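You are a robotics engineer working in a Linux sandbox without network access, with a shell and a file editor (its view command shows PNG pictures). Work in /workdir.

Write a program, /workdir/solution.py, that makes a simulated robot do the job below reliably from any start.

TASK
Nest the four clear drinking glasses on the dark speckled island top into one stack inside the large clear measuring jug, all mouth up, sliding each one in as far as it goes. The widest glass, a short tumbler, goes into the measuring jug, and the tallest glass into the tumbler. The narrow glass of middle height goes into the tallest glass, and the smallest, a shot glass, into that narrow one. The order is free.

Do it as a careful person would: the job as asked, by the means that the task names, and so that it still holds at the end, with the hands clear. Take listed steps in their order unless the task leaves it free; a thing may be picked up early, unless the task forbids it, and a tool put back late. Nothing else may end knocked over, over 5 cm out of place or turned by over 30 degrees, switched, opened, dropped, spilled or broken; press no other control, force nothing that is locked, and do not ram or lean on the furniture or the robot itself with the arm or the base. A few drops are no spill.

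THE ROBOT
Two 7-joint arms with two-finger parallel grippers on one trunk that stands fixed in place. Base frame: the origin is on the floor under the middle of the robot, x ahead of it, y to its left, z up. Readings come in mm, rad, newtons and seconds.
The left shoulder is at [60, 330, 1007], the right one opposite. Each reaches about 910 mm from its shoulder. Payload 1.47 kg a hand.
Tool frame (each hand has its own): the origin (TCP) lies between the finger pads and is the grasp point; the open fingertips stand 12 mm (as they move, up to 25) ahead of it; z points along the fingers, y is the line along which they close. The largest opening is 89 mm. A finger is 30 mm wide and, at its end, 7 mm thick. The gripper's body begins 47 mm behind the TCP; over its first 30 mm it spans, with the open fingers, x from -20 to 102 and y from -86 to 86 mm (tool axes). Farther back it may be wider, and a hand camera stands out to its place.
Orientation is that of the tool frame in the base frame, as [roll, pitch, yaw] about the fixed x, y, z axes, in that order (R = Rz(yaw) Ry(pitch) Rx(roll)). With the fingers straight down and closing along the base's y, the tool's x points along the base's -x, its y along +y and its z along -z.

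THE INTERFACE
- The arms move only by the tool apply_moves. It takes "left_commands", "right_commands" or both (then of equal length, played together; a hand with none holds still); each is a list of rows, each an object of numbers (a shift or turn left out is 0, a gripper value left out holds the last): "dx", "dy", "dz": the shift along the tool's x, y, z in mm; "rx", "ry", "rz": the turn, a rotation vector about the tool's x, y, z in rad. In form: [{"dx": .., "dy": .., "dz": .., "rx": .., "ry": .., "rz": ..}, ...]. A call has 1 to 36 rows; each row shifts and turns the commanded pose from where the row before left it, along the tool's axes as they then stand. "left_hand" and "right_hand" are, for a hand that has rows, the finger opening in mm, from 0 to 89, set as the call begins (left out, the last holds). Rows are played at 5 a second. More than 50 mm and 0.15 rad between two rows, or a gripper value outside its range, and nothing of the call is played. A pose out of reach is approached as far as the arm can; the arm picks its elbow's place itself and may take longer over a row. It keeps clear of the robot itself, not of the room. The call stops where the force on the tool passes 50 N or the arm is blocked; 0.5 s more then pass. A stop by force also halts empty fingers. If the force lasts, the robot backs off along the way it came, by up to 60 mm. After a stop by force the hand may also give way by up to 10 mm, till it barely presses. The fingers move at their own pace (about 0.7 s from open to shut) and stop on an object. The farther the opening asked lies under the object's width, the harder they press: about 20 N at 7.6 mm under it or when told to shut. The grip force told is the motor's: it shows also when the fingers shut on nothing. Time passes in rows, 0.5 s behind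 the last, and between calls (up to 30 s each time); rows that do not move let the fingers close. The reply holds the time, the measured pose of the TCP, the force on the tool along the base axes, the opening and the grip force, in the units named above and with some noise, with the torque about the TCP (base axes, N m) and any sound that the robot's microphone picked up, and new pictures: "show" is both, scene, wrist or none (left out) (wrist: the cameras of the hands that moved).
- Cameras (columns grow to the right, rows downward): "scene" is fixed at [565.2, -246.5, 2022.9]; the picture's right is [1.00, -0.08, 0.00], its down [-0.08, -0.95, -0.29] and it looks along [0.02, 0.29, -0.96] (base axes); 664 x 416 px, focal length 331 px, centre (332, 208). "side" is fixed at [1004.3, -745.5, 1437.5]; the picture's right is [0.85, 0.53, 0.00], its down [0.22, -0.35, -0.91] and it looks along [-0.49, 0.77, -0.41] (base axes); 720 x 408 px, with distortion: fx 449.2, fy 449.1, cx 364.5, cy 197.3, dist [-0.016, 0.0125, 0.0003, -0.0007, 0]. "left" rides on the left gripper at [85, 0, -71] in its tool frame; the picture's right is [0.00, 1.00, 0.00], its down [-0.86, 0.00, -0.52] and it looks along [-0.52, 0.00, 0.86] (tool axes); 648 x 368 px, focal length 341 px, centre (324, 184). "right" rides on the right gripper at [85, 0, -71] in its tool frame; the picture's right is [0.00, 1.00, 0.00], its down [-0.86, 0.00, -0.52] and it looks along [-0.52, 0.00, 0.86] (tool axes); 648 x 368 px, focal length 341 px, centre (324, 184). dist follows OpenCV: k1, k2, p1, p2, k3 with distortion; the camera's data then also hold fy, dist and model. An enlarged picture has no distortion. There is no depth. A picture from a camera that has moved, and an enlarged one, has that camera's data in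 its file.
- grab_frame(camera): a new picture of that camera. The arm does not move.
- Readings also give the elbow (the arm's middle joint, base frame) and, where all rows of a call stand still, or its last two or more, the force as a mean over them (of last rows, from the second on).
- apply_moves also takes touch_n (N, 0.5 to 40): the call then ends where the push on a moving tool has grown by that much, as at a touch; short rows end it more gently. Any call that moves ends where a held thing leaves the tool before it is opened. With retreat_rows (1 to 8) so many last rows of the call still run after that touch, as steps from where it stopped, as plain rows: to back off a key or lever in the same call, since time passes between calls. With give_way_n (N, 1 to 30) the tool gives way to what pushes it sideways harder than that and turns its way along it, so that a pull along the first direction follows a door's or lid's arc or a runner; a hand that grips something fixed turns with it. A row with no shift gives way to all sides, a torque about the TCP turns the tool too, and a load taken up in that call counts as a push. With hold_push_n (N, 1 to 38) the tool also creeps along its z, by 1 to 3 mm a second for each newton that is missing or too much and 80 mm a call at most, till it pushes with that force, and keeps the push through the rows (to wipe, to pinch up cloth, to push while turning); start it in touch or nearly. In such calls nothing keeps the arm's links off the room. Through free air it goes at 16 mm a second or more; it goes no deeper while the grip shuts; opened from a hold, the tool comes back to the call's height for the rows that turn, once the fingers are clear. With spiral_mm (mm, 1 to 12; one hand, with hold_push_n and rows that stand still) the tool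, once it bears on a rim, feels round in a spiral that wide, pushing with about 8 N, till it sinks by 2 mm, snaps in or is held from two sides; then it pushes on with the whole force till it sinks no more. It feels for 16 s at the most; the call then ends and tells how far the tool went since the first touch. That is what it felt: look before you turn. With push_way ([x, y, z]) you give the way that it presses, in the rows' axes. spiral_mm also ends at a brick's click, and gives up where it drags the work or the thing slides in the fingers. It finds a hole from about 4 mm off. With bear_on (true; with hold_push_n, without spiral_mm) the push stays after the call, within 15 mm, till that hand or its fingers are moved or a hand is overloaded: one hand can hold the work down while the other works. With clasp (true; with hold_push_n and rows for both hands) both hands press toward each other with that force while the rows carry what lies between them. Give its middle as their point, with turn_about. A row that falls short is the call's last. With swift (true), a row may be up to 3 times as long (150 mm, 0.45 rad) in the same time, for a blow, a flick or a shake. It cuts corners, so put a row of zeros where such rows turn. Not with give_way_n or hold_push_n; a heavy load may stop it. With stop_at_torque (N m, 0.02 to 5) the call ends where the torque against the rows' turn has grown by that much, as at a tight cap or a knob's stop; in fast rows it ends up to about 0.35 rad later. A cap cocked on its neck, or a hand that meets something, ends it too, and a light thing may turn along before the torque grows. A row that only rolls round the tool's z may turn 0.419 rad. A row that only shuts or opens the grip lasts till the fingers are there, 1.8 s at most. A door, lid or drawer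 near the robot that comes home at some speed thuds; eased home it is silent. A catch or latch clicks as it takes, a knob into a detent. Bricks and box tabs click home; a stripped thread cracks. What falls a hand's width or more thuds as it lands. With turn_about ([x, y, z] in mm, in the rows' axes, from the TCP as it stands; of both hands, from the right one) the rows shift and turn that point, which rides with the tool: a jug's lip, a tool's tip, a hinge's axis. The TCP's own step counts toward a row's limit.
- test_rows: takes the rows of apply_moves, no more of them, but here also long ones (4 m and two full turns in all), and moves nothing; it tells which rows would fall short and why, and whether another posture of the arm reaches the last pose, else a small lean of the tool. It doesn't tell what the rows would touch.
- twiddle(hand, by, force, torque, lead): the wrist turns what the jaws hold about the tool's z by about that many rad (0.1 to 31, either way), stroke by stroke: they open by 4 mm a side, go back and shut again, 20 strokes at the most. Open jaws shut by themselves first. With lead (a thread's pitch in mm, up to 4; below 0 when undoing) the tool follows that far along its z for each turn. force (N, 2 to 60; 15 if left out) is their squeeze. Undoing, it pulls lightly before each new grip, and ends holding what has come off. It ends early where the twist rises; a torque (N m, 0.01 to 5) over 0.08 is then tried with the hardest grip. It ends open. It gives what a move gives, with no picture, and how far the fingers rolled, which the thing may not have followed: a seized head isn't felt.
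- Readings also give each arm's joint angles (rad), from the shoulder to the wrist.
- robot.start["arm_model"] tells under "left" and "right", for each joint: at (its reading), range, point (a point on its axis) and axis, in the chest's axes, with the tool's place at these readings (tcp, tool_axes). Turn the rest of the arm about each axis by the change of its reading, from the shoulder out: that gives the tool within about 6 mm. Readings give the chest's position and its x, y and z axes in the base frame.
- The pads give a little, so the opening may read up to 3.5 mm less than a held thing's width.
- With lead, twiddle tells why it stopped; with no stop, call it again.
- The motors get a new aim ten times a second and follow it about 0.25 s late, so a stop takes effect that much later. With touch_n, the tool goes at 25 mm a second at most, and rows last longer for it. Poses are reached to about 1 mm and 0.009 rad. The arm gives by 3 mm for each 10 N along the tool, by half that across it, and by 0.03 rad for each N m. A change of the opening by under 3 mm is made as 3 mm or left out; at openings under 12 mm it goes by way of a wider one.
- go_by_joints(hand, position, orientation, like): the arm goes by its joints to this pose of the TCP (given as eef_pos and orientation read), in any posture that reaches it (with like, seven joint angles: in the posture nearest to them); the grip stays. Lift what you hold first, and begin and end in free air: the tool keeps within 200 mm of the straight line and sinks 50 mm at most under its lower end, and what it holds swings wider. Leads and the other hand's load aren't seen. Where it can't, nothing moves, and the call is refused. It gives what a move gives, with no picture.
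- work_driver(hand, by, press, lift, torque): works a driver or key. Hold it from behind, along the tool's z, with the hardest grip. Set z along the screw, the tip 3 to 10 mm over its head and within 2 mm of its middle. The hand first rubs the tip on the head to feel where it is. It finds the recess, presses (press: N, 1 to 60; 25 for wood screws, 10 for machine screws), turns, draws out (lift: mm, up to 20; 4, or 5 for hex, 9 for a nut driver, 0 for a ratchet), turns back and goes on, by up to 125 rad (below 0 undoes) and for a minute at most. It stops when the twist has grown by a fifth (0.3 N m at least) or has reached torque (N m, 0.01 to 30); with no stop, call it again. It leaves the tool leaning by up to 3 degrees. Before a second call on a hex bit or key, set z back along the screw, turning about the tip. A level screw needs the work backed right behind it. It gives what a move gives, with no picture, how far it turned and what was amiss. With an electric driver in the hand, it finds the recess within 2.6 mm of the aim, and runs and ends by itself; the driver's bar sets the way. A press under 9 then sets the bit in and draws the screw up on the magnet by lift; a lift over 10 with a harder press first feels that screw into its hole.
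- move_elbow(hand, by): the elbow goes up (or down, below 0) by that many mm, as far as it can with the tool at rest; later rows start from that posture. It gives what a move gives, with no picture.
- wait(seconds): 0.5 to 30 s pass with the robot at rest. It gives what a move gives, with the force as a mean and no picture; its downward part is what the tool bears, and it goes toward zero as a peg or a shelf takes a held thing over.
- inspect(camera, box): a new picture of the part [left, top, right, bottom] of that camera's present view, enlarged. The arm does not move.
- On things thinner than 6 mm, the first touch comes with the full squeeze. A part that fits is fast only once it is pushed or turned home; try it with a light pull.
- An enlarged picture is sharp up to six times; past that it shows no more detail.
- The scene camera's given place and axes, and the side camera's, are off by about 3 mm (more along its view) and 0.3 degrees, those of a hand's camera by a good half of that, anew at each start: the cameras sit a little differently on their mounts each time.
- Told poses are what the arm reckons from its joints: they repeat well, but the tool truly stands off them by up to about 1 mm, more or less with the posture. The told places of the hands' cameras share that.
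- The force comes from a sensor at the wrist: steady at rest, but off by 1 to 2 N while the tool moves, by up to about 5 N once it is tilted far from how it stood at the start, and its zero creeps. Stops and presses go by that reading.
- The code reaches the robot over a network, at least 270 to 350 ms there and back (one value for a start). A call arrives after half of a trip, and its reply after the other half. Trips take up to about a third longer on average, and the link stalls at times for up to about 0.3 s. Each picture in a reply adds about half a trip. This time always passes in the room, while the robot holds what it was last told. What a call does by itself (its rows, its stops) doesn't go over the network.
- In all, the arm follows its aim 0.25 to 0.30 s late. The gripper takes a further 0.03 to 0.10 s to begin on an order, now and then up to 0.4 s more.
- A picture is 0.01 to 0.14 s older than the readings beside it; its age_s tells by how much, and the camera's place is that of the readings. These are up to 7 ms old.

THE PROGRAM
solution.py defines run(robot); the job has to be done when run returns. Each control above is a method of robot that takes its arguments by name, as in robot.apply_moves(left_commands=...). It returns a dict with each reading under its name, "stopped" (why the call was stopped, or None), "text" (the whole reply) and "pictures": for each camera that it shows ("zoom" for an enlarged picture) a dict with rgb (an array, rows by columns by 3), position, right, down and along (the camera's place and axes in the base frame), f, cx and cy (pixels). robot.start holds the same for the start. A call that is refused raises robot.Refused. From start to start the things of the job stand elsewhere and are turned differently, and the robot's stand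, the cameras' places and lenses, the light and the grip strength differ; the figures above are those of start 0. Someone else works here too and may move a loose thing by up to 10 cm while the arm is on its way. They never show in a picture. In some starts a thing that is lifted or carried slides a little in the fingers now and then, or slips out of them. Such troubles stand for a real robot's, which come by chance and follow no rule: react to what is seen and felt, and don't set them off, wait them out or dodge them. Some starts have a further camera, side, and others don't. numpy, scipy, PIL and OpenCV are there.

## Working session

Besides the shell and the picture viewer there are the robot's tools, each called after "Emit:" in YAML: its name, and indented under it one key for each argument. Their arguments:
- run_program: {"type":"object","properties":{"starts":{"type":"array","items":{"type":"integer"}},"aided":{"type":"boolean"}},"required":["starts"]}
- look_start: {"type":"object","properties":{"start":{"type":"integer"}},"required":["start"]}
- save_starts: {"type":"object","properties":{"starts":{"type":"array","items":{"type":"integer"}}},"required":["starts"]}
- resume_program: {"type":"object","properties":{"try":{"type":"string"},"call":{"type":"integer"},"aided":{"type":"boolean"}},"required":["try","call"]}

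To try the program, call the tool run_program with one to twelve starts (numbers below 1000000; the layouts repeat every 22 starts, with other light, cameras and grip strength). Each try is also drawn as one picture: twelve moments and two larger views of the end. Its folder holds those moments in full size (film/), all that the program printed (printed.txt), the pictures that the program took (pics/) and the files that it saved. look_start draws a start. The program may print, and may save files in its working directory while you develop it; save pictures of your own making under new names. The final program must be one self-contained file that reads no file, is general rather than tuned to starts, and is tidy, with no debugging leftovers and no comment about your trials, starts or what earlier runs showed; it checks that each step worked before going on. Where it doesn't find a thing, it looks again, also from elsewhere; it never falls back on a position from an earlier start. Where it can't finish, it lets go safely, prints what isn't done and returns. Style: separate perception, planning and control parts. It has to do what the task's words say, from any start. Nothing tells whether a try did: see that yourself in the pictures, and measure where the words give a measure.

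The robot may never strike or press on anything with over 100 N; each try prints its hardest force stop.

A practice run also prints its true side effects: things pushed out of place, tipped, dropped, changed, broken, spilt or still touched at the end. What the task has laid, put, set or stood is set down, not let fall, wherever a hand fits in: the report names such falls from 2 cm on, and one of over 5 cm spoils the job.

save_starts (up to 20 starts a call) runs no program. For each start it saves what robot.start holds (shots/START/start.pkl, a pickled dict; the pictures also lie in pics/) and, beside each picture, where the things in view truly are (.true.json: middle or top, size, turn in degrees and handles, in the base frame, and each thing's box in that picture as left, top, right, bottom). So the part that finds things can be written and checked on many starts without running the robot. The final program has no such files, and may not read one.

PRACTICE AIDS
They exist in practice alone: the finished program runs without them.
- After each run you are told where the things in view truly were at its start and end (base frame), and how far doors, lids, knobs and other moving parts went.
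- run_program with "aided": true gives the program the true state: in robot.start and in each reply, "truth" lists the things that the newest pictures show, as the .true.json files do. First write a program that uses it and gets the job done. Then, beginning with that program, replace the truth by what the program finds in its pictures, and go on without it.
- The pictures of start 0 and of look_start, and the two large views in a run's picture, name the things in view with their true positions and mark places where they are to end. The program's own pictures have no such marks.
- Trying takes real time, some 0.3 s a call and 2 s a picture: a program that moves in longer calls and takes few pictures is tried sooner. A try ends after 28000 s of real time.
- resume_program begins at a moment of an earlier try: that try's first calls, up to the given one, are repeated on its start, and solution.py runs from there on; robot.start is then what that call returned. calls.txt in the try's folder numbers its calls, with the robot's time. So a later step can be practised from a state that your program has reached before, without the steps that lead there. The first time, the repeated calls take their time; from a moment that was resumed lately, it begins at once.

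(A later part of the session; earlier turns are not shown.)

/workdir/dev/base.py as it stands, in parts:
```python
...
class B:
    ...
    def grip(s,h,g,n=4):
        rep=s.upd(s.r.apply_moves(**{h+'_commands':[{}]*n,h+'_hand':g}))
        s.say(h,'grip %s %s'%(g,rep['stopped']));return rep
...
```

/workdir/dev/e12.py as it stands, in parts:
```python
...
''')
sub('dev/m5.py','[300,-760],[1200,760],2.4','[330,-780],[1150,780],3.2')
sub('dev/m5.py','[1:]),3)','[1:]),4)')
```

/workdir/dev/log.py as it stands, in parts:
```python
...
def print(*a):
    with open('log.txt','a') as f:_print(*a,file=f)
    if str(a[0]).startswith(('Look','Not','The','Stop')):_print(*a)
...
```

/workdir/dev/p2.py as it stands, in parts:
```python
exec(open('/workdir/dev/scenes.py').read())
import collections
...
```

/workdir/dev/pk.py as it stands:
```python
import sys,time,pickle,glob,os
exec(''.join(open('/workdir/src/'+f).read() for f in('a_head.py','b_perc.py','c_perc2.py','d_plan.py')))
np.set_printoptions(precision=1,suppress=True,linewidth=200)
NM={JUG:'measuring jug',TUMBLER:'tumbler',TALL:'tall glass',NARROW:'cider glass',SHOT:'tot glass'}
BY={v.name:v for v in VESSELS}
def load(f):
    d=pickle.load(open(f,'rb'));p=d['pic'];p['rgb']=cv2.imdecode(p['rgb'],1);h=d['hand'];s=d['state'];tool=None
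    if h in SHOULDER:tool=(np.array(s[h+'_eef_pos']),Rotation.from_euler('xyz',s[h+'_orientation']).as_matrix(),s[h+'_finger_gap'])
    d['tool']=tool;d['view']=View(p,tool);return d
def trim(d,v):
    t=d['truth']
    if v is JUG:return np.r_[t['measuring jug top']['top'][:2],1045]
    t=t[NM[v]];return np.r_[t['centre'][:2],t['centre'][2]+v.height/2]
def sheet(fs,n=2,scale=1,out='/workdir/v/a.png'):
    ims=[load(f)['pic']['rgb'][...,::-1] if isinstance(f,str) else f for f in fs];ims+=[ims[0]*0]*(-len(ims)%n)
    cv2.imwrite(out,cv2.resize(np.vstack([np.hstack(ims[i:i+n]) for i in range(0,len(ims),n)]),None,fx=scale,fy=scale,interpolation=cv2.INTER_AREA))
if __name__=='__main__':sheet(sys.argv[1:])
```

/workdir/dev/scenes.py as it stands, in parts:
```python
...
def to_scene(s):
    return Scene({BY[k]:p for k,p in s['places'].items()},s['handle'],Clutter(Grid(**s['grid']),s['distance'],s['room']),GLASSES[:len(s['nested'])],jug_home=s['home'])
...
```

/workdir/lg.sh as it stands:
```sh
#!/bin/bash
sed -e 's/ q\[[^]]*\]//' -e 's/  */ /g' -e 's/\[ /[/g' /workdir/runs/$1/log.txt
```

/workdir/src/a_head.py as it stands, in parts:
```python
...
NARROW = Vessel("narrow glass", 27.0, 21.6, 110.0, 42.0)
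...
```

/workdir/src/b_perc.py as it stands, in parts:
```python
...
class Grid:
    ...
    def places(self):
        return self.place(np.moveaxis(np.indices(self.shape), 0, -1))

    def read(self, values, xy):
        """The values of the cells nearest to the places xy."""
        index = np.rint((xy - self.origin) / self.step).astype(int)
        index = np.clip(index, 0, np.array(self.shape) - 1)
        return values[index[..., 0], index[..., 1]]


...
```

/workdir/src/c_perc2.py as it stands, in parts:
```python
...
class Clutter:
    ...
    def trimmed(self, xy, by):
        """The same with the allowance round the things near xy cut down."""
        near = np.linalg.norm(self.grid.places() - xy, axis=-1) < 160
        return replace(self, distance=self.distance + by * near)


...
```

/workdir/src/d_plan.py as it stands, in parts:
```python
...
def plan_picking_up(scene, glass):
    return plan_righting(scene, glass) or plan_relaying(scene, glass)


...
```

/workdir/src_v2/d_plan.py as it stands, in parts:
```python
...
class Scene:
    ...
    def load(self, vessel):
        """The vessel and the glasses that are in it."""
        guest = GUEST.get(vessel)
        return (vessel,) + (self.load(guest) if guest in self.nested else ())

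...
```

Emit:
run_program:
  starts: [66,67,68,69,70,71,72,73,74,75,76,77]
  aided: true

```text
start 66: the program ran to its end; ended at 349 s after 158 calls; force stops 0; side effects: none; picture: runs/020_start66/film.png
truly, at the start (base frame, mm): tumbler middle [513.0, 159.0, 950.0], turned 97.0 degrees; measuring jug top [895.0, 61.0, 904.0], turned 33.0 degrees; tall glass middle [626.0, -320.0, 970.0], turned -148.0 degrees; tumbler top [513.0, 159.0, 908.0], turned 97.0 degrees; cider glass middle [565.0, 404.0, 955.0], turned 106.0 degrees; tall glass top [626.0, -320.0, 908.0], turned -148.0 degrees; tot glass middle [911.0, -86.0, 938.0], turned -109.0 degrees; cider glass top [565.0, 404.0, 908.0], turned 106.0 degrees
truly, at the end (base frame, mm): tumbler middle [876.0, 75.0, 954.0], turned 97.0 degrees; measuring jug top [861.0, 78.0, 904.0], turned 26.0 degrees; tall glass middle [875.0, 75.0, 989.0], turned -121.0 degrees; tumbler top [876.0, 75.0, 912.0], turned 97.0 degrees; cider glass middle [875.0, 75.0, 996.0], turned 91.0 degrees; tall glass top [875.0, 75.0, 927.0], turned -121.0 degrees; tot glass middle [875.0, 75.0, 1020.0], turned -54.0 degrees; cider glass top [875.0, 75.0, 949.0], turned 91.0 degrees

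start 67: the program ran to its end; ended at 417 s after 183 calls; force stops 0; side effects: cider glass tipped; picture: runs/020_start67/film.png
truly, at the start (base frame, mm): tumbler middle [580.0, -28.0, 950.0], turned -94.0 degrees; measuring jug top [799.0, 55.0, 904.0], turned 172.0 degrees; tall glass middle [726.0, -231.0, 970.0], turned 132.0 degrees; tumbler top [580.0, -28.0, 908.0], turned -94.0 degrees; cider glass middle [579.0, 393.0, 955.0], turned -29.0 degrees; tall glass top [726.0, -231.0, 908.0], turned 132.0 degrees; tot glass middle [863.0, -167.0, 938.0], turned -149.0 degrees; cider glass top [579.0, 393.0, 908.0], turned -29.0 degrees
truly, at the end (base frame, mm): tumbler middle [801.0, 53.0, 954.0], turned -88.0 degrees; measuring jug top [800.0, 54.0, 904.0], turned 172.0 degrees; tall glass middle [801.0, 52.0, 992.0], turned 147.0 degrees; tumbler top [801.0, 53.0, 912.0], turned -88.0 degrees; cider glass middle [654.0, 184.0, 924.0], turned 24.0 degrees; tall glass top [801.0, 53.0, 930.0], turned 147.0 degrees; tot glass middle [863.0, -167.0, 938.0], turned -149.0 degrees; cider glass top [627.0, 222.0, 923.0], turned 24.0 degrees
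truly, parts that move: string drawer slides from 0 (shut) to 257 (open) mm: 0 at the start, 0 to 0 on the way, 0 at the end; baking spoon drawer slides from 0 (shut) to 257 (open) mm: 0 at the start, 0 to 0 on the way, 0 at the end; napkin drawer slides from 0 (shut) to 257 (open) mm: 0 at the start, 0 to 0 on the way, 0 at the end; pepper mill top turns from 0 (shut) to 360 (open) degrees: -0 at the start, -0 to -0 on the way, -0 at the end
Looking again: stopped in row 9 (left hand): the held thing left the tool; the commanded pose is now the measured one.
Stopping: no safe move is left.
Not done: the narrow glass is not in the tall glass.
Not done: the shot glass is not in the narrow glass.

start 68: the program ran to its end; ended at 278 s after 128 calls; force stops 0; side effects: none; picture: runs/020_start68/film.png
truly, at the start (base frame, mm): tumbler middle [578.0, 78.0, 950.0], turned 100.0 degrees; measuring jug top [782.0, 43.0, 904.0], turned -20.0 degrees; tall glass middle [738.0, -254.0, 970.0], turned 84.0 degrees; tumbler top [578.0, 78.0, 908.0], turned 100.0 degrees; cider glass middle [636.0, 531.0, 955.0], turned 180.0 degrees; tall glass top [738.0, -254.0, 908.0], turned 84.0 degrees; tot glass middle [773.0, -109.0, 938.0], turned -144.0 degrees; cider glass top [636.0, 531.0, 908.0], turned 180.0 degrees
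truly, at the end (base frame, mm): tumbler middle [787.0, 37.0, 954.0], turned 103.0 degrees; measuring jug top [782.0, 42.0, 904.0], turned -21.0 degrees; tall glass middle [787.0, 37.0, 989.0], turned 103.0 degrees; tumbler top [787.0, 37.0, 912.0], turned 103.0 degrees; cider glass middle [787.0, 37.0, 996.0], turned 138.0 degrees; tall glass top [787.0, 37.0, 927.0], turned 103.0 degrees; tot glass middle [787.0, 37.0, 1019.0], turned -151.0 degrees; cider glass top [787.0, 37.0, 949.0], turned 138.0 degrees
truly, parts that move: string drawer slides from 0 (shut) to 257 (open) mm: 0 at the start, 0 to 0 on the way, 0 at the end

start 69: the program ran to its end; ended at 326 s after 164 calls; force stops 0; side effects: none; picture: runs/020_start69/film.png
truly, at the start (base frame, mm): tumbler middle [516.0, 269.0, 950.0], turned -111.0 degrees; measuring jug top [612.0, 0.0, 904.0], turned 0.0 degrees; tall glass middle [537.0, -252.0, 970.0], turned -14.0 degrees; tumbler top [516.0, 269.0, 908.0], turned -111.0 degrees; cider glass middle [542.0, 486.0, 955.0], turned 176.0 degrees; tall glass top [537.0, -252.0, 908.0], turned -14.0 degrees; tot glass middle [727.0, -110.0, 938.0], turned -19.0 degrees; cider glass top [542.0, 486.0, 908.0], turned 176.0 degrees; measuring jug middle [627.0, 0.0, 972.0], turned 0.0 degrees
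truly, at the end (base frame, mm): tumbler middle [611.0, -6.0, 954.0], turned -137.0 degrees; measuring jug top [611.0, 0.0, 904.0], turned -1.0 degrees; tall glass middle [610.0, -6.0, 989.0], turned 5.0 degrees; tumbler top [611.0, -6.0, 912.0], turned -137.0 degrees; cider glass middle [610.0, -6.0, 996.0], turned 117.0 degrees; tall glass top [611.0, -6.0, 927.0], turned 5.0 degrees; tot glass middle [609.0, -6.0, 1020.0], turned -61.0 degrees; cider glass top [611.0, -6.0, 949.0], turned 117.0 degrees
truly, parts that move: string drawer slides from 0 (shut) to 257 (open) mm: 0 at the start, 0 to 0 on the way, 0 at the end; baking spoon drawer slides from 0 (shut) to 257 (open) mm: 0 at the start, 0 to 0 on the way, 0 at the end; napkin drawer slides from 0 (shut) to 257 (open) mm: 0 at the start, 0 to 0 on the way, 0 at the end
Looking again: stopped in row 5 (right hand): the held thing left the tool; the commanded pose is now the measured one.

start 70: the program ran to its end; ended at 359 s after 173 calls; force stops 0; side effects: none; picture: runs/020_start70/film.png
truly, at the start (base frame, mm): tumbler middle [528.0, 75.0, 950.0], turned -174.0 degrees; measuring jug top [862.0, -37.0, 904.0], turned 137.0 degrees; tall glass middle [513.0, -231.0, 970.0], turned -46.0 degrees; tumbler top [528.0, 75.0, 908.0], turned -174.0 degrees; cider glass middle [503.0, 483.0, 955.0], turned 78.0 degrees; tall glass top [513.0, -231.0, 908.0], turned -46.0 degrees; tot glass middle [736.0, -173.0, 938.0], turned 72.0 degrees; cider glass top [503.0, 483.0, 908.0], turned 78.0 degrees
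truly, at the end (base frame, mm): tumbler middle [870.0, -34.0, 954.0], turned 162.0 degrees; tall glass middle [870.0, -34.0, 989.0], turned -39.0 degrees; tumbler top [870.0, -34.0, 912.0], turned 162.0 degrees; cider glass middle [869.0, -34.0, 996.0], turned -8.0 degrees; tall glass top [870.0, -34.0, 927.0], turned -39.0 degrees; tot glass middle [869.0, -34.0, 1020.0], turned 64.0 degrees; cider glass top [870.0, -34.0, 949.0], turned -8.0 degrees
truly, parts that move: string drawer slides from 0 (shut) to 257 (open) mm: 0 at the start, 0 to 0 on the way, 0 at the end; baking spoon drawer slides from 0 (shut) to 257 (open) mm: 0 at the start, 0 to 0 on the way, 0 at the end; napkin drawer slides from 0 (shut) to 257 (open) mm: 0 at the start, 0 to 0 on the way, 0 at the end
Looking again: the left hand fell short.

start 71: the program ran to its end; ended at 548 s after 248 calls; force stops 0; side effects: none; picture: runs/020_start71/film.png
truly, at the start (base frame, mm): tumbler middle [620.0, 53.0, 950.0], turned -70.0 degrees; measuring jug top [789.0, -196.0, 904.0], turned 95.0 degrees; tall glass middle [727.0, -327.0, 970.0], turned 130.0 degrees; tumbler top [620.0, 53.0, 908.0], turned -70.0 degrees; cider glass middle [647.0, 311.0, 955.0], turned 108.0 degrees; tall glass top [727.0, -327.0, 908.0], turned 130.0 degrees; tot glass middle [896.0, -100.0, 938.0], turned -173.0 degrees; cider glass top [647.0, 311.0, 908.0], turned 108.0 degrees
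truly, at the end (base frame, mm): tumbler middle [774.0, -190.0, 954.0], turned -97.0 degrees; measuring jug top [773.0, -193.0, 904.0], turned 95.0 degrees; tall glass middle [774.0, -189.0, 989.0], turned 141.0 degrees; tumbler top [774.0, -190.0, 912.0], turned -97.0 degrees; cider glass middle [774.0, -189.0, 996.0], turned 72.0 degrees; tall glass top [774.0, -190.0, 927.0], turned 141.0 degrees; tot glass middle [774.0, -189.0, 1020.0], turned -144.0 degrees; cider glass top [774.0, -190.0, 949.0], turned 72.0 degrees
truly, parts that move: string drawer slides from 0 (shut) to 257 (open) mm: 0 at the start, 0 to 0 on the way, 0 at the end; baking spoon drawer slides from 0 (shut) to 257 (open) mm: 0 at the start, 0 to 0 on the way, 0 at the end; napkin drawer slides from 0 (shut) to 257 (open) mm: 0 at the start, 0 to 0 on the way, 0 at the end
Looking again: the fingers have met the measuring jug.
Looking again: the fingers have met the measuring jug.

start 72: the program ran to its end; ended at 252 s after 119 calls; force stops 0; side effects: none; picture: runs/020_start72/film.png
truly, at the start (base frame, mm): tumbler middle [550.0, 117.0, 950.0], turned 88.0 degrees; measuring jug top [745.0, 109.0, 904.0], turned -10.0 degrees; tall glass middle [556.0, -4.0, 970.0], turned -133.0 degrees; tumbler top [550.0, 117.0, 908.0], turned 88.0 degrees; cider glass middle [536.0, 326.0, 955.0], turned 103.0 degrees; tall glass top [556.0, -4.0, 908.0], turned -133.0 degrees; tot glass middle [893.0, -15.0, 938.0], turned 44.0 degrees; cider glass top [536.0, 326.0, 908.0], turned 103.0 degrees
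truly, at the end (base frame, mm): tumbler middle [745.0, 108.0, 954.0], turned 92.0 degrees; measuring jug top [745.0, 109.0, 904.0], turned -11.0 degrees; tall glass middle [745.0, 109.0, 989.0], turned -117.0 degrees; tumbler top [745.0, 108.0, 912.0], turned 92.0 degrees; cider glass middle [745.0, 109.0, 996.0], turned 94.0 degrees; tall glass top [745.0, 108.0, 927.0], turned -117.0 degrees; tot glass middle [745.0, 109.0, 1019.0], turned 58.0 degrees; cider glass top [745.0, 108.0, 949.0], turned 94.0 degrees
truly, parts that move: string drawer slides from 0 (shut) to 257 (open) mm: 0 at the start, 0 to 0 on the way, 0 at the end

start 73: the program ran to its end; ended at 396 s after 183 calls; force stops 0; side effects: none; picture: runs/020_start73/film.png
truly, at the start (base frame, mm): tumbler middle [526.0, 297.0, 950.0], turned 151.0 degrees; measuring jug top [753.0, 3.0, 904.0], turned -43.0 degrees; tall glass middle [512.0, -42.0, 970.0], turned 160.0 degrees; tumbler top [526.0, 297.0, 908.0], turned 151.0 degrees; cider glass middle [690.0, 478.0, 955.0], turned -96.0 degrees; tall glass top [512.0, -42.0, 908.0], turned 160.0 degrees; tot glass middle [947.0, -196.0, 938.0], turned 66.0 degrees; cider glass top [690.0, 478.0, 908.0], turned -96.0 degrees
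truly, at the end (base frame, mm): tumbler middle [752.0, -9.0, 954.0], turned 121.0 degrees; measuring jug top [751.0, -2.0, 904.0], turned -47.0 degrees; tall glass middle [752.0, -8.0, 989.0], turned 152.0 degrees; tumbler top [752.0, -9.0, 912.0], turned 121.0 degrees; cider glass middle [752.0, -8.0, 996.0], turned -103.0 degrees; tall glass top [752.0, -9.0, 927.0], turned 152.0 degrees; tot glass middle [751.0, -8.0, 1020.0], turned 113.0 degrees; cider glass top [752.0, -8.0, 949.0], turned -103.0 degrees
truly, parts that move: string drawer slides from 0 (shut) to 257 (open) mm: 0 at the start, 0 to 0 on the way, 0 at the end

start 74: the program ran to its end; ended at 287 s after 135 calls; force stops 0; side effects: none; picture: runs/020_start74/film.png
truly, at the start (base frame, mm): tumbler middle [685.0, 92.0, 950.0], turned 150.0 degrees; measuring jug top [848.0, -14.0, 904.0], turned -117.0 degrees; tall glass middle [542.0, -40.0, 970.0], turned -84.0 degrees; tumbler top [685.0, 92.0, 908.0], turned 150.0 degrees; cider glass middle [598.0, 545.0, 955.0], turned 29.0 degrees; tall glass top [542.0, -40.0, 908.0], turned -84.0 degrees; tot glass middle [747.0, -184.0, 938.0], turned 174.0 degrees; cider glass top [598.0, 545.0, 908.0], turned 29.0 degrees
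truly, at the end (base frame, mm): tumbler middle [856.0, -18.0, 954.0], turned 148.0 degrees; measuring jug top [847.0, -15.0, 904.0], turned -115.0 degrees; tall glass middle [855.0, -18.0, 989.0], turned -94.0 degrees; tumbler top [856.0, -18.0, 912.0], turned 148.0 degrees; cider glass middle [855.0, -19.0, 996.0], turned -19.0 degrees; tall glass top [856.0, -18.0, 927.0], turned -94.0 degrees; tot glass middle [855.0, -19.0, 1019.0], turned 162.0 degrees; cider glass top [856.0, -18.0, 949.0], turned -19.0 degrees
truly, parts that move: string drawer slides from 0 (shut) to 257 (open) mm: 0 at the start, 0 to 0 on the way, 0 at the end; baking spoon drawer slides from 0 (shut) to 257 (open) mm: 0 at the start, 0 to 0 on the way, 0 at the end

start 75: the program ran to its end; ended at 480 s after 228 calls; force stops 0; side effects: none; picture: runs/020_start75/film.png
truly, at the start (base frame, mm): tumbler middle [607.0, 164.0, 950.0], turned 170.0 degrees; measuring jug top [735.0, -171.0, 904.0], turned 0.0 degrees; tall glass middle [553.0, -386.0, 970.0], turned -59.0 degrees; tumbler top [607.0, 164.0, 908.0], turned 170.0 degrees; cider glass middle [538.0, 368.0, 955.0], turned -78.0 degrees; tall glass top [553.0, -386.0, 908.0], turned -59.0 degrees; tot glass middle [920.0, -196.0, 938.0], turned 122.0 degrees; cider glass top [538.0, 368.0, 908.0], turned -78.0 degrees
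truly, at the end (base frame, mm): tumbler middle [728.0, -175.0, 954.0], turned 146.0 degrees; measuring jug top [733.0, -172.0, 904.0], turned -3.0 degrees; tall glass middle [728.0, -176.0, 989.0], turned -39.0 degrees; tumbler top [728.0, -175.0, 912.0], turned 146.0 degrees; cider glass middle [728.0, -176.0, 996.0], turned -113.0 degrees; tall glass top [728.0, -175.0, 927.0], turned -39.0 degrees; tot glass middle [728.0, -176.0, 1019.0], turned 138.0 degrees; cider glass top [728.0, -176.0, 949.0], turned -113.0 degrees
truly, parts that move: string drawer slides from 0 (shut) to 257 (open) mm: 0 at the start, 0 to 0 on the way, 0 at the end; baking spoon drawer slides from 0 (shut) to 257 (open) mm: 0 at the start, 0 to 0 on the way, 0 at the end; napkin drawer slides from 0 (shut) to 257 (open) mm: 0 at the start, 0 to 0 on the way, 0 at the end
Looking again: stopped in row 8 (right hand): the held thing left the tool; the commanded pose is now the measured one.

start 76: the program ran to its end; ended at 280 s after 135 calls; force stops 0; side effects: none; picture: runs/020_start76/film.png
truly, at the start (base frame, mm): tumbler middle [567.0, 211.0, 950.0], turned 67.0 degrees; measuring jug top [676.0, 0.0, 904.0], turned 0.0 degrees; tall glass middle [779.0, -146.0, 970.0], turned -43.0 degrees; tumbler top [567.0, 211.0, 908.0], turned 67.0 degrees; cider glass middle [660.0, 403.0, 955.0], turned 156.0 degrees; tall glass top [779.0, -146.0, 908.0], turned -43.0 degrees; tot glass middle [893.0, -60.0, 938.0], turned -105.0 degrees; cider glass top [660.0, 403.0, 908.0], turned 156.0 degrees
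truly, at the end (base frame, mm): tumbler middle [674.0, -1.0, 954.0], turned 59.0 degrees; measuring jug top [676.0, 0.0, 904.0], turned 0.0 degrees; tall glass middle [673.0, -1.0, 990.0], turned -29.0 degrees; tumbler top [674.0, -1.0, 912.0], turned 59.0 degrees; cider glass middle [673.0, -1.0, 997.0], turned 147.0 degrees; tall glass top [674.0, -1.0, 927.0], turned -29.0 degrees; tot glass middle [673.0, -1.0, 1020.0], turned -105.0 degrees; cider glass top [673.0, -1.0, 950.0], turned 147.0 degrees

start 77: the program ran to its end; ended at 268 s after 129 calls; force stops 0; side effects: none; picture: runs/020_start77/film.png
truly, at the start (base frame, mm): tumbler middle [539.0, 135.0, 950.0], turned 13.0 degrees; measuring jug top [610.0, 0.0, 904.0], turned 0.0 degrees; tall glass middle [610.0, -353.0, 970.0], turned -5.0 degrees; tumbler top [539.0, 135.0, 908.0], turned 13.0 degrees; cider glass middle [528.0, 285.0, 955.0], turned 156.0 degrees; tall glass top [610.0, -353.0, 908.0], turned -5.0 degrees; tot glass middle [811.0, -63.0, 938.0], turned -162.0 degrees; cider glass top [528.0, 285.0, 908.0], turned 156.0 degrees; measuring jug middle [625.0, 0.0, 972.0], turned 0.0 degrees; milk jug middle [676.0, 228.0, 960.0], turned -100.0 degrees
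truly, at the end (base frame, mm): tumbler middle [609.0, -3.0, 954.0], turned 3.0 degrees; measuring jug top [609.0, 0.0, 904.0], turned 0.0 degrees; tall glass middle [608.0, -3.0, 989.0], turned 29.0 degrees; tumbler top [609.0, -3.0, 912.0], turned 3.0 degrees; cider glass middle [608.0, -3.0, 997.0], turned 131.0 degrees; tall glass top [609.0, -3.0, 927.0], turned 29.0 degrees; tot glass middle [608.0, -3.0, 1020.0], turned -156.0 degrees; cider glass top [608.0, -3.0, 950.0], turned 131.0 degrees
truly, parts that move: string drawer slides from 0 (shut) to 257 (open) mm: 0 at the start, 0 to 0 on the way, 0 at the end; baking spoon drawer slides from 0 (shut) to 257 (open) mm: 0 at the start, 0 to 0 on the way, 0 at the end
```

```bash
cd /workdir; ./lg.sh 020_start67 | grep -n -B12 -A6 "Looking again" | cut -c1-200; ./lg.sh 020_start67 | grep -E "survey |lying|MOVE" | cut -c1-250; echo; grep -B9 -A6 "Looking again" runs/020_start70/log.txt | sed 's/  */ /g' | cut -c1-200; echo; ./lg.sh 020_start71 | grep -B8 -A1 "Looking again" | cut -c1-200;  ./lg.sh 020_start71 | grep MOVE
```

```text
96- 76 t169.0 travel/go l [552.7 388.3 1122.2] gap 77.2/0 F[0.3 -0.4 0.1]
97- 77 t172.2 travel/feel l [553.4 389.3 1065.2] gap 77.2/0 F[0.1 -0.7 -0.2]
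98- 78 t173.3 take/view l [553.4 389.3 1065.6] gap 77.2/0 F[0.2 -0.2 0.3]
99- locate narrow glass moved 0.6 err [1.1 -1.4]
100- 79 t176.7 grasp/feel l [576. 391.1 1017.2] gap 77.2/0 F[0. -0.6 0.3]
101- 80 t178.9 grasp/set_gap l [576. 391.2 1017.4] gap 51.1/28 F[0.2 -0.2 0.1] HELD [-1.1 1.4 0.4] tilt 0
102- 81 t179.9 lift/view l [576.1 391.2 1017.4] gap 51.1/28 F[0. -0.3 0.1] HELD [-1.2 1.4 0.4] tilt 0
103- held [-0.1 -0.1 2. ] tilt -0.1
104- 82 t182.2 lift/go l [572.9 391.1 1046.2] gap 51.1/28 F[-0.3 -0.5 -1.8] HELD [-1.2 0.5 0.6] tilt 0
105- 83 t183.2 lift/view l [572.9 390.9 1045.7] gap 51.1/28 F[0.1 -0.4 -1.6] HELD [-1.1 0.7 0.1] tilt 0
106- held [-0.1 -0.8 0. ] tilt -0.1
107- 84 t186.5 travel/go l [618.2 170.5 1046.8] gap 0.0/18 F[0.2 -0.7 0.1] HELD [25.2 19.4 -59. ] tilt 88 [narrow glass now [652 181 925 88 0]] STOP stopped in row 9 (left hand): the held thing left t
108:Looking again: stopped in row 9 (left hand): the held thing left the tool; the commanded pose is now the measured one.
109- 85 t188.2 recover/withdraw l [618.3 171. 1155.8] gap 0.0/19 F[0.3 -0.5 0.3] HELD [26.7 21.4 -169. ] tilt 88 [narrow glass now [654 183 924 88 0]]
110- 86 t189.2 recover/withdraw l [617.8 169.9 1156. ] gap 0.0/19 F[-0.2 -0.4 0.4] HELD [26.6 23.5 -169.2] tilt 88
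111- 87 t192.4 search/park l [321.4 548.1 1260. ] gap 0.0/19 F[0.6 0.1 0. ]
112- 88 t192.4 search/overview s
113- 89 t192.4 search/overview s
114- 90 t192.4 search/overview s
 survey measuring jug 0 [800.1 53.4] True [1.13, 0.59, 0.56] err [1.1 -1.6]
 survey tumbler 1 [581. -29.3] True [1.11, 0.78, 0.71] err [1. -1.3]
 survey tall glass 1 [727.4 -233.2] True [1.22, 0.75, 0.46] err [1.4 -2.2]
 survey narrow glass 1 [580. 392.2] True [1.15, 0.69, 0.59] err [1. -0.8]
 survey shot glass 1 [865.4 -169. ] True [1.25, 0.54, 0.53] err [2.4 -2. ]
MOVE left tumbler L40 s0 sk0,0 c87 $15 cpu 13
MOVE right tall glass L58 s0 sk0,0 c61 $13 cpu 15
MOVE left narrow glass L49 s0 sk0,0 c72 $14 cpu 16
 survey tumbler 2 [802.3 49.7] True [1.15, 0.78, 0.76] err [1.3 -3.3]
 survey narrow glass 1 [687.4 154.7] False [0.68, 0.58, 0.49] err [33.4 -29.3]
 survey shot glass 1 [864.6 -169.3] True [1.24, 0.6, 0.51] err [1.6 -2.3]
 lying narrow glass [655. 182.5] 306.0 {'name': 'cider glass', 'centre': [654.0, 184.0, 924.0], 'size': [54.0, 51.0, 110.0], 'yaw': 24.0, 'tilt': 88, 'foot_top_z': [891.0, 958.0]}
 survey tumbler 2 [802.6 50.4] True [1.16, 0.79, 0.76] err [1.6 -2.6]
 survey narrow glass 1 [739. 180.1] False [0.67, 0.59, 0.48] err [85. -3.9]
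 survey shot glass 1 [864.4 -169.6] True [1.23, 0.61, 0.5] err [1.4 -2.6]
 lying narrow glass [655. 182.5] 306.0 {'name': 'cider glass', 'centre': [654.0, 184.0, 924.0], 'size': [54.0, 51.0, 110.0], 'yaw': 24.0, 'tilt': 88, 'foot_top_z': [891.0, 958.0]}

 held [-1.5 -0.8 4. ] tilt -0.2
 81 t176.6 lift/go l [ 490.5 471.9 1041.3] gap 51.7/28 F[ 0.1 0.8 -2.2] q[-0.4 -0.5 0.2 2.7 -1.8 0.5 2.2] HELD [ 2.2 -1. 0.4] tilt 0
 82 t177.6 lift/view l [ 490.5 471.8 1040.8] gap 51.7/28 F[ 0. 0.9 -2.3] q[-0.4 -0.5 0.2 2.7 -1.8 0.5 2.2] HELD [ 2.3 -0.9 -0.1] tilt 0
 held [-1.5 -0.1 0. ] tilt 0.1
 83 t186.0 travel/go l [ 805.4 -2.6 1192.5] gap 51.7/28 F[ 0.2 1.5 -2. ] q[ 2.9 -1.1 -1.7 1.1 -1.8 0.6 0.8] HELD [2. 0.2 0.2] tilt 1
 84 t187.0 aim/view l [ 805.3 -2.7 1192.8] gap 51.7/28 F[ 0.2 1. -2.2] q[ 2.9 -1.1 -1.7 1.1 -1.8 0.6 0.8] HELD [2.1 0.3 0.9] tilt 1
 held [-1.5 0.6 0. ] tilt 1.5
 locate tall glass moved 1.4 err [-4.4 2.5]
 85 t189.0 aim/go l [ 838.3 -18.4 1186.4] gap 51.7/28 F[ 0.3 0.3 -2.1] q[ 3.1 -1.2 -1.6 0.8 -1.8 0.7 0.6] HELD [1.8 1. 0.3] tilt 0
Looking again: the left hand fell short.
 86 t190.4 travel/raise_elbow l [ 838.1 -18.2 1186.6] gap 51.7/28 F[ 0.2 0.4 -2. ] q[ 3.1 -1.2 -1.7 0.8 -1.8 0.7 0.6] HELD [2.1 0.9 0.1] tilt 0
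 87 t191.6 travel/go l [ 838.1 -17.2 1190.4] gap 51.7/28 F[ 0.4 0.7 -2.3] q[ 3.1 -1.2 -1.6 0.8 -1.9 0.7 0.6] HELD [2.1 0.9 0.3] tilt 1
 88 t192.8 travel/raise_elbow l [ 838.1 -17.3 1190.3] gap 51.7/27 F[ 0.3 0.7 -2.2] q[ 3.1 -1.2 -1.6 0.8 -1.9 0.7 0.6] HELD [2. 1. 0.4] tilt 1
 89 t197.1 travel/go l [ 579.8 154.2 1042.7] gap 51.7/28 F[ 0.1 0.6 -1.8] q[ 1.8 -1.1 -1.3 2.4 -2.3 0.8 1.5] HELD [2.2 0.2 1. ] tilt 0
 90 t198.7 travel/feel l [ 580.7 154.3 1028.4] gap 51.7/27 F[ 0.3 0.2 -1.7] q[ 1.8 -1.1 -1.3 2.4 -2.4 0.8 1.5] HELD [2.3 0.3 1.3] tilt 0
 91 t201.8 lower/feel l [ 580.7 153.7 1012.6] gap 51.7/28 F[ 0.8 0.4 -0.4] q[ 1.8 -1.2 -1.4 2.5 -2.5 0.8 1.5] HELD [ 2.4 -0.1 1.1] tilt 1 STOP touch

 26 t 68.2 use/park r [322.5 -547.3 1259.7] gap 88.8/0 F[-0.3 0.1 -0.7]
 27 t 70.7 approach/set_gap l [320.4 548.4 1260. ] gap 30.8/0 F[0. 0. 0.1]
 28 t 76.6 swing/go l [596.8 -127. 1147.2] gap 30.8/0 F[0. 0.5 -0.6]
 29 t 77.9 travel/raise_elbow l [596.9 -126.6 1147.3] gap 30.8/0 F[0.5 0.3 -0.6]
 30 t 79.9 travel/go l [716.9 -215.9 1099.8] gap 30.8/0 F[0.6 0.3 -1.3]
 31 t 81.8 take/view l [716.2 -216.9 1101.8] gap 30.8/0 F[0.3 0.3 -0.5]
 locate measuring jug moved 0.0 err [-0.3 0.8]
 32 t 85.8 grasp/feel l [741.9 -233.2 1051.4] gap 30.8/0 F[0.3 0. 0.2] STOP touch
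Looking again: the fingers have met the measuring jug.
 33 t 87.5 recover/withdraw l [741.1 -233.9 1150.8] gap 30.8/0 F[0.1 0.3 -0.5]
--
MOVE left measuring jug[718 -195] L67 s-1 sk-8,-5 c28 $21 cpu 35
 60 t143.8 use/park r [318.8 -549.3 1259.7] gap 88.8/0 F[-0.1 -0.2 -1. ]
 61 t145.0 approach/set_gap l [320.3 548.5 1259.9] gap 30.8/0 F[-0.3 -0.1 0. ]
 62 t150.6 swing/go l [596. -122.1 1154.4] gap 30.8/0 F[-0.1 0.5 -0.8]
 63 t152.6 travel/go l [719.3 -209.3 1103.6] gap 30.8/0 F[0.4 0.7 -0.9]
 64 t154.5 take/view l [719. -210.2 1103.7] gap 30.8/0 F[0.3 0.5 -0.5]
 locate measuring jug moved 0.8 err [0.5 0.7]
 65 t158.9 grasp/feel l [739.7 -228.8 1047.2] gap 30.8/0 F[0.6 0.1 0.4] STOP touch
Looking again: the fingers have met the measuring jug.
 66 t160.7 recover/withdraw l [739.4 -229.3 1146.7] gap 30.8/0 F[0.5 0.4 -1. ]
MOVE left measuring jug[718 -195] L76 s-1 sk0,2 c29 $22 cpu 19
MOVE left measuring jug[718 -195] L67 s-1 sk-8,-5 c28 $21 cpu 35
MOVE left measuring jug[718 -195] L64 s1 sk0,2 c35 $22 cpu 51
MOVE right shot glass[593 -69] L52 s0 sk-26,0 c10 $26 cpu 53
MOVE left measuring jug[788 -194] L61 s-1 sk0,-2 c47 $14 cpu 54
MOVE right tumbler L28 s0 sk0,0 c61 $13 cpu 55
MOVE right tall glass L34 s0 sk0,0 c27 $11 cpu 56
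MOVE right narrow glass L58 s0 sk-8,0 c24 $16 cpu 58
MOVE right shot glass L31 s0 sk0,0 c61 $11 cpu 59
```

```bash
cd /workdir && ./lg.sh 020_start69 | grep -B5 -A2 "Looking again" | cut -c1-200;./lg.sh 020_start75 | grep -B5 -A2 "Looking again" | cut -c1-200; sed -i 's/\[1150,780\],3.2/[1150,780],float(os.environ.get("ST",3.2))/; s/\[1:\]),4)/[1:]),int(os.environ.get("N",4)))/' dev/m5.py; ST=2 N=2 python dev/m5.py 020_start67,1 020_start71,1
```

```text
 held [-0.1 -0.1 0. ] tilt -0.1
 56 t116.3 lift/go r [529.5 -253.6 1075. ] gap 61.2/28 F[0.1 0.1 -2.6] HELD [1. 0. 0.4] tilt 0
 57 t117.3 lift/view r [529.4 -253.7 1074.6] gap 61.2/28 F[0.2 0.2 -2.5] HELD [1.1 0.1 -0.2] tilt 0
 held [-0.1 -0.1 0. ] tilt 0.2
 58 t119.5 travel/go r [526. -142. 1074.4] gap 3.2/3 F[-0.1 -0.1 -0.1] [tall glass now [532 -214 970 0 0]] STOP stopped in row 5 (right hand): the held thing left the tool; the commanded pose is now t
Looking again: stopped in row 5 (right hand): the held thing left the tool; the commanded pose is now the measured one.
 59 t120.7 holds/set_gap r [526.1 -141.9 1074.4] gap 0.0/15 F[-0.1 -0.1 -0.1] HELD [-24. -69.1 -34. ] tilt 0
 60 t122.1 recover/withdraw r [526.2 -142.2 1153.9] gap 0.0/15 F[0.6 0.2 -0.1] HELD [-24. -68.8 -113.5] tilt 0
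 held [-0.1 1.3 0. ] tilt 0.3
111 t247.9 lift/go r [546.9 -383.7 1075.3] gap 61.6/28 F[0.1 -0.1 -2.7] HELD [-0.9 -1.1 0.7] tilt 0
112 t249.1 lift/view r [546.8 -383.6 1074.8] gap 61.6/28 F[0.2 -0.1 -2.8] HELD [-0.8 -1.1 0.2] tilt 0
 held [-0.1 1.3 0. ] tilt 0.3
113 t252.2 travel/go r [627.9 -246. 1140.9] gap 0.0/23 F[-0.1 -0.1 0.3] HELD [-19.1 -19.9 -98.9] tilt 2 [tall glass now [615 -268 971 2 0]] STOP stopped in row 8 (right hand): the held thing left the 
Looking again: stopped in row 8 (right hand): the held thing left the tool; the commanded pose is now the measured one.
114 t253.3 recover/withdraw r [627.9 -245.9 1154.5] gap 0.0/22 F[-0.2 -0.5 0. ] HELD [-18.3 -22.2 -113.5] tilt 0 [tall glass now [616 -270 970 0 0]]
115 t255.0 recover/withdraw r [557.2 -256.8 1155.4] gap 0.0/22 F[-0.1 0. 0.2] HELD [53.2 -21.5 -114.4] tilt 0
```

View /workdir/v/a.png

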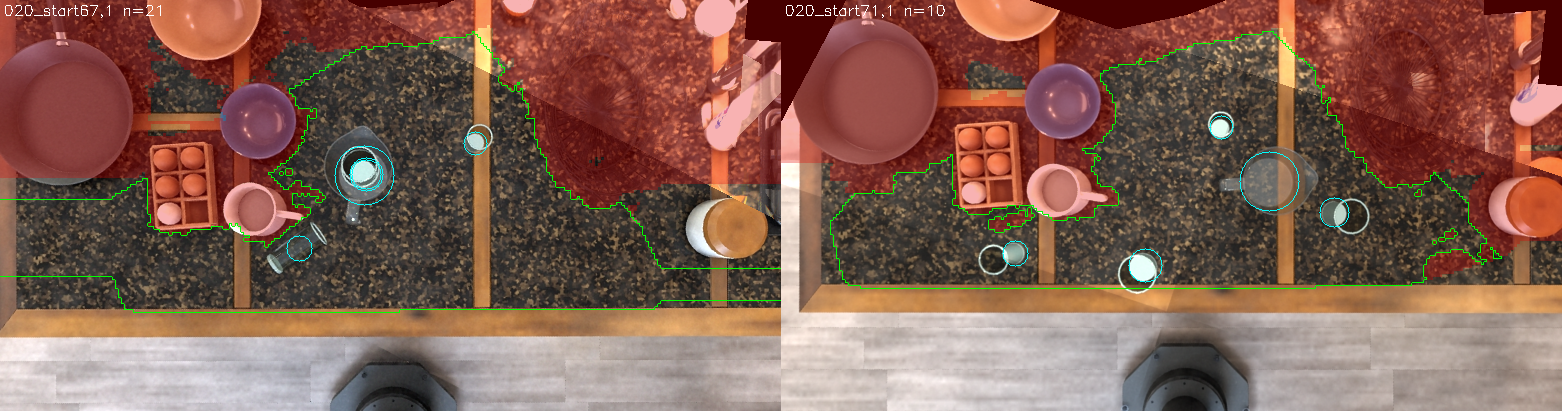

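```bash
cd /workdir && for r in runs/01[4-9]_* runs/02*; do awk -v r=$r '/^MOVE/{m=$0} /held thing left/&&/STOP/{print r, substr(m,6,28), "|", $0}' $r/log.txt | sed -e 's/ q\[[^]]*\]//' -e 's/ F\[[^]]*\]//' -e 's/  */ /g' -e 's/(.*//' -e 's/HELD[^t]*tilt [0-9]*//' -e 's/STOP stopped in//' | cut -c6-170; done; cat dev/p2.py; cat > dev/t16.py <<'EOF'
exec(open('/workdir/dev/scenes.py').read())
s=pickle.load(open(sorted(glob.glob('runs/020_start67/s*.pkl'))[1],'rb'))
sc=replace(to_scene(s),lying={BY[k]:w for k,w in s.get('lying',{}).items()})
for by in (0,12,24,36,100):
    t=replace(sc,clutter=sc.clutter.trimmed(sc.places[NARROW],by));m=plan_picking_up(t,NARROW);print(by,m and (m.grip.hand,m.grip.lean,m.grip.mouth,m.spot,m.cost))
EOF
python dev/t16.py
```

```text
014_start4 left shot glass L46 s0 sk0,0 | 36 t 78.5 take/go l [ 729.1 -167.2 1006.7] gap 0.0/23   row 4 
014_start4 right tumbler L58 s0 sk0,0 c | 119 t246.2 travel/go r [ 523.1 70.4 1158.6] gap 0.0/21  [tumbler now [-65040 -4914 -59952 18 0]]  row 6 
015_start12 left tumbler L34 s0 sk0,0 c8 | 37 t 80.0 travel/go l [ 531.2 -3.9 1143.9] gap 0.0/21  [tumbler now [-65090 -4892 -60010 102 0]]  row 5 
015_start7 right shot glass[545 71] L6 | 53 t121.4 travel/go r [ 933.5 -194.1 1045.5] gap 0.0/20  [shot glass now [ 894 -150 922 88 0]]  row 2 
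015_start7 right tall glass L49 s0 sk0, | 450 t980.4 travel/feel r [ 599.7 -188. 1180.9] gap 0.0/13  [tall glass now [ 726 -209 930 87 0]]  row 6 
015_start8 left narrow glass L13 s0 sk0 | 37 t 79.0 travel/go l [ 591.6 542.3 1183.4] gap 0.9/4 [narrow glass now [612 499 959 16 0]]  row 6 
016_start4 right tall glass L67 s0 sk8, | 124 t242.4 travel/go r [ 503.9 -236.7 1119.5] gap 13.7/3 [tall glass now [ 511 -235 971 2 0]] [narrow glass now [ 511 -235 
017_start16 right narrow glass L34 s0 sk | 71 t157.8 travel/go r [ 611.2 155.4 1185.9] gap 0.0/18  [narrow glass now [588 265 925 88 0]] [shot glass now [577 286 925
017_start44 right shot glass L64 s0 sk0, | 88 t211.2 lift/go r [ 901.3 -89.9 1007.9] gap 20.1/3  row 6 
017_start51 left tumbler L37 s0 sk0,0 c8 | 159 t349.0 lift/go l [ 518.2 298.2 1034.1] gap 0.0/22  [tumbler now [523 298 950 0 0]]  row 6 
017_start53 left shot glass L10 s0 sk0,0 | 93 t201.2 travel/go l [ 540. 4.4 1081.2] gap 0.0/22  [shot glass now [581 -91 922 87 0]]  row 15 
018_start41 left narrow glass L43 s0 sk0 | 80 t165.6 lift/go l [ 598.9 455.8 1045.6] gap 4.4/3 [narrow glass now [604 457 955 0 0]]  row 6 
018_start7 left narrow glass L43 s0 sk- | 138 t306.4 travel/go l [ 619.5 255.3 1046.2] gap 0.0/21  [narrow glass now [646 330 955 0 0]]  row 9 
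018_start7 left narrow glass L49 s0 sk0 | 169 t366.2 lift/go l [ 637.8 328. 1046.3] gap 18.4/3 [narrow glass now [643 331 955 0 0]]  row 6 
019_start4 right tall glass L64 s0 sk0, | 223 t504.1 travel/go r [ 634.2 -102.1 1072.3] gap 0.0/22  [tall glass now [575 -38 928 88 0]]  row 8 
019_start4 left narrow glass L76 s0 sk2 | 349 t782.1 lift/go l [ 489.2 472.2 1038.1] gap 6.7/3  row 6 
019_start45 right shot glass L52 s0 sk-3 | 286 t672.5 travel/go r [ 757.5 -71.3 1059. ] gap 0.0/17  [shot glass now [ 703 -103 922 88 0]]  row 10 
019_start45 left shot glass L46 s0 sk0,0 | 427 t1005.2 lift/go l [ 616.5 -269.3 1011.4] gap 17.7/3 [shot glass now [ 626 -277 938 1 0]]  row 6 
020_start67 left narrow glass L49 s0 sk0 | 84 t186.5 travel/go l [ 618.2 170.5 1046.8] gap 0.0/18  [narrow glass now [652 181 925 88 0]]  row 9 
020_start69 right tall glass L19 s0 sk0, | 58 t119.5 travel/go r [ 526. -142. 1074.4] gap 3.2/3 [tall glass now [ 532 -214 970 0 0]]  row 5 
020_start75 right tall glass L25 s0 sk0, | 113 t252.2 travel/go r [ 627.9 -246. 1140.9] gap 0.0/23  [tall glass now [ 615 -268 971 2 0]]  row 8 
exec(open('/workdir/dev/scenes.py').read())
import collections
rng=np.random.default_rng(int(sys.argv[1]));sc=all_scenes();c=collections.Counter();T=[]
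for i in range(60):
    k=rng.integers(22);s=sc[k];n=rng.integers(4);g=GLASSES[n]
    for _ in range(n):s=s.stacked(s.places[JUG])
    while True:
        j=s.places[JUG];p=j+heading(bearing(SHOULDER[nearer_hand(j)][:2]-j)+rng.uniform(-100,100))*rng.uniform(100,260);w=rng.uniform(0,360)
        s2=s.laid(g,p,w);o=s2.outline(g);o=np.r_[o,(o[:18]+o[18:])/2]
        if s2.roof(o[:,:2],(g,),1).max()<=900 and s.clutter.grid.read(ndimage.maximum_filter(s.clutter.room,11),p)>0:break
    t=time.time();m=plan_picking_up(s2,g);r='none' if m is None else 'direct' if m.grip.righting() else 'relay'
    if m is None:
        m=first_step(s2,partial(plan_picking_up,glass=g),1);r='detour' if m else r
    c[r]+=1;T.append(time.time()-t)
    h=nearer_hand(p)
    if m is None:print(k,g.name,p.astype(int),'r',int(length(p-SHOULDER[h][:2])),'skew',int((w-bearing(p-SHOULDER[h][:2])+180)%360-180),'jug',int(length(p-j)),int((w-bearing(j-p)+180)%360-180),'clut',s.clutter.grid.read(s.clutter.distance,p).round(),'%.0fs'%T[-1])
print(c,np.percentile(T,[50,90,100]))
0 None
12 None
24 ('left', 55.0, 0.0, array([605.7, 206.7]), np.float64(25.06926338665271))
36 ('left', 55.0, 0.0, array([569.7,  98.7]), np.float64(20.597002428859547))
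100 ('left', 2.0, 0.0, array([617.7, 278.7]), np.float64(11.154535213465412))
```

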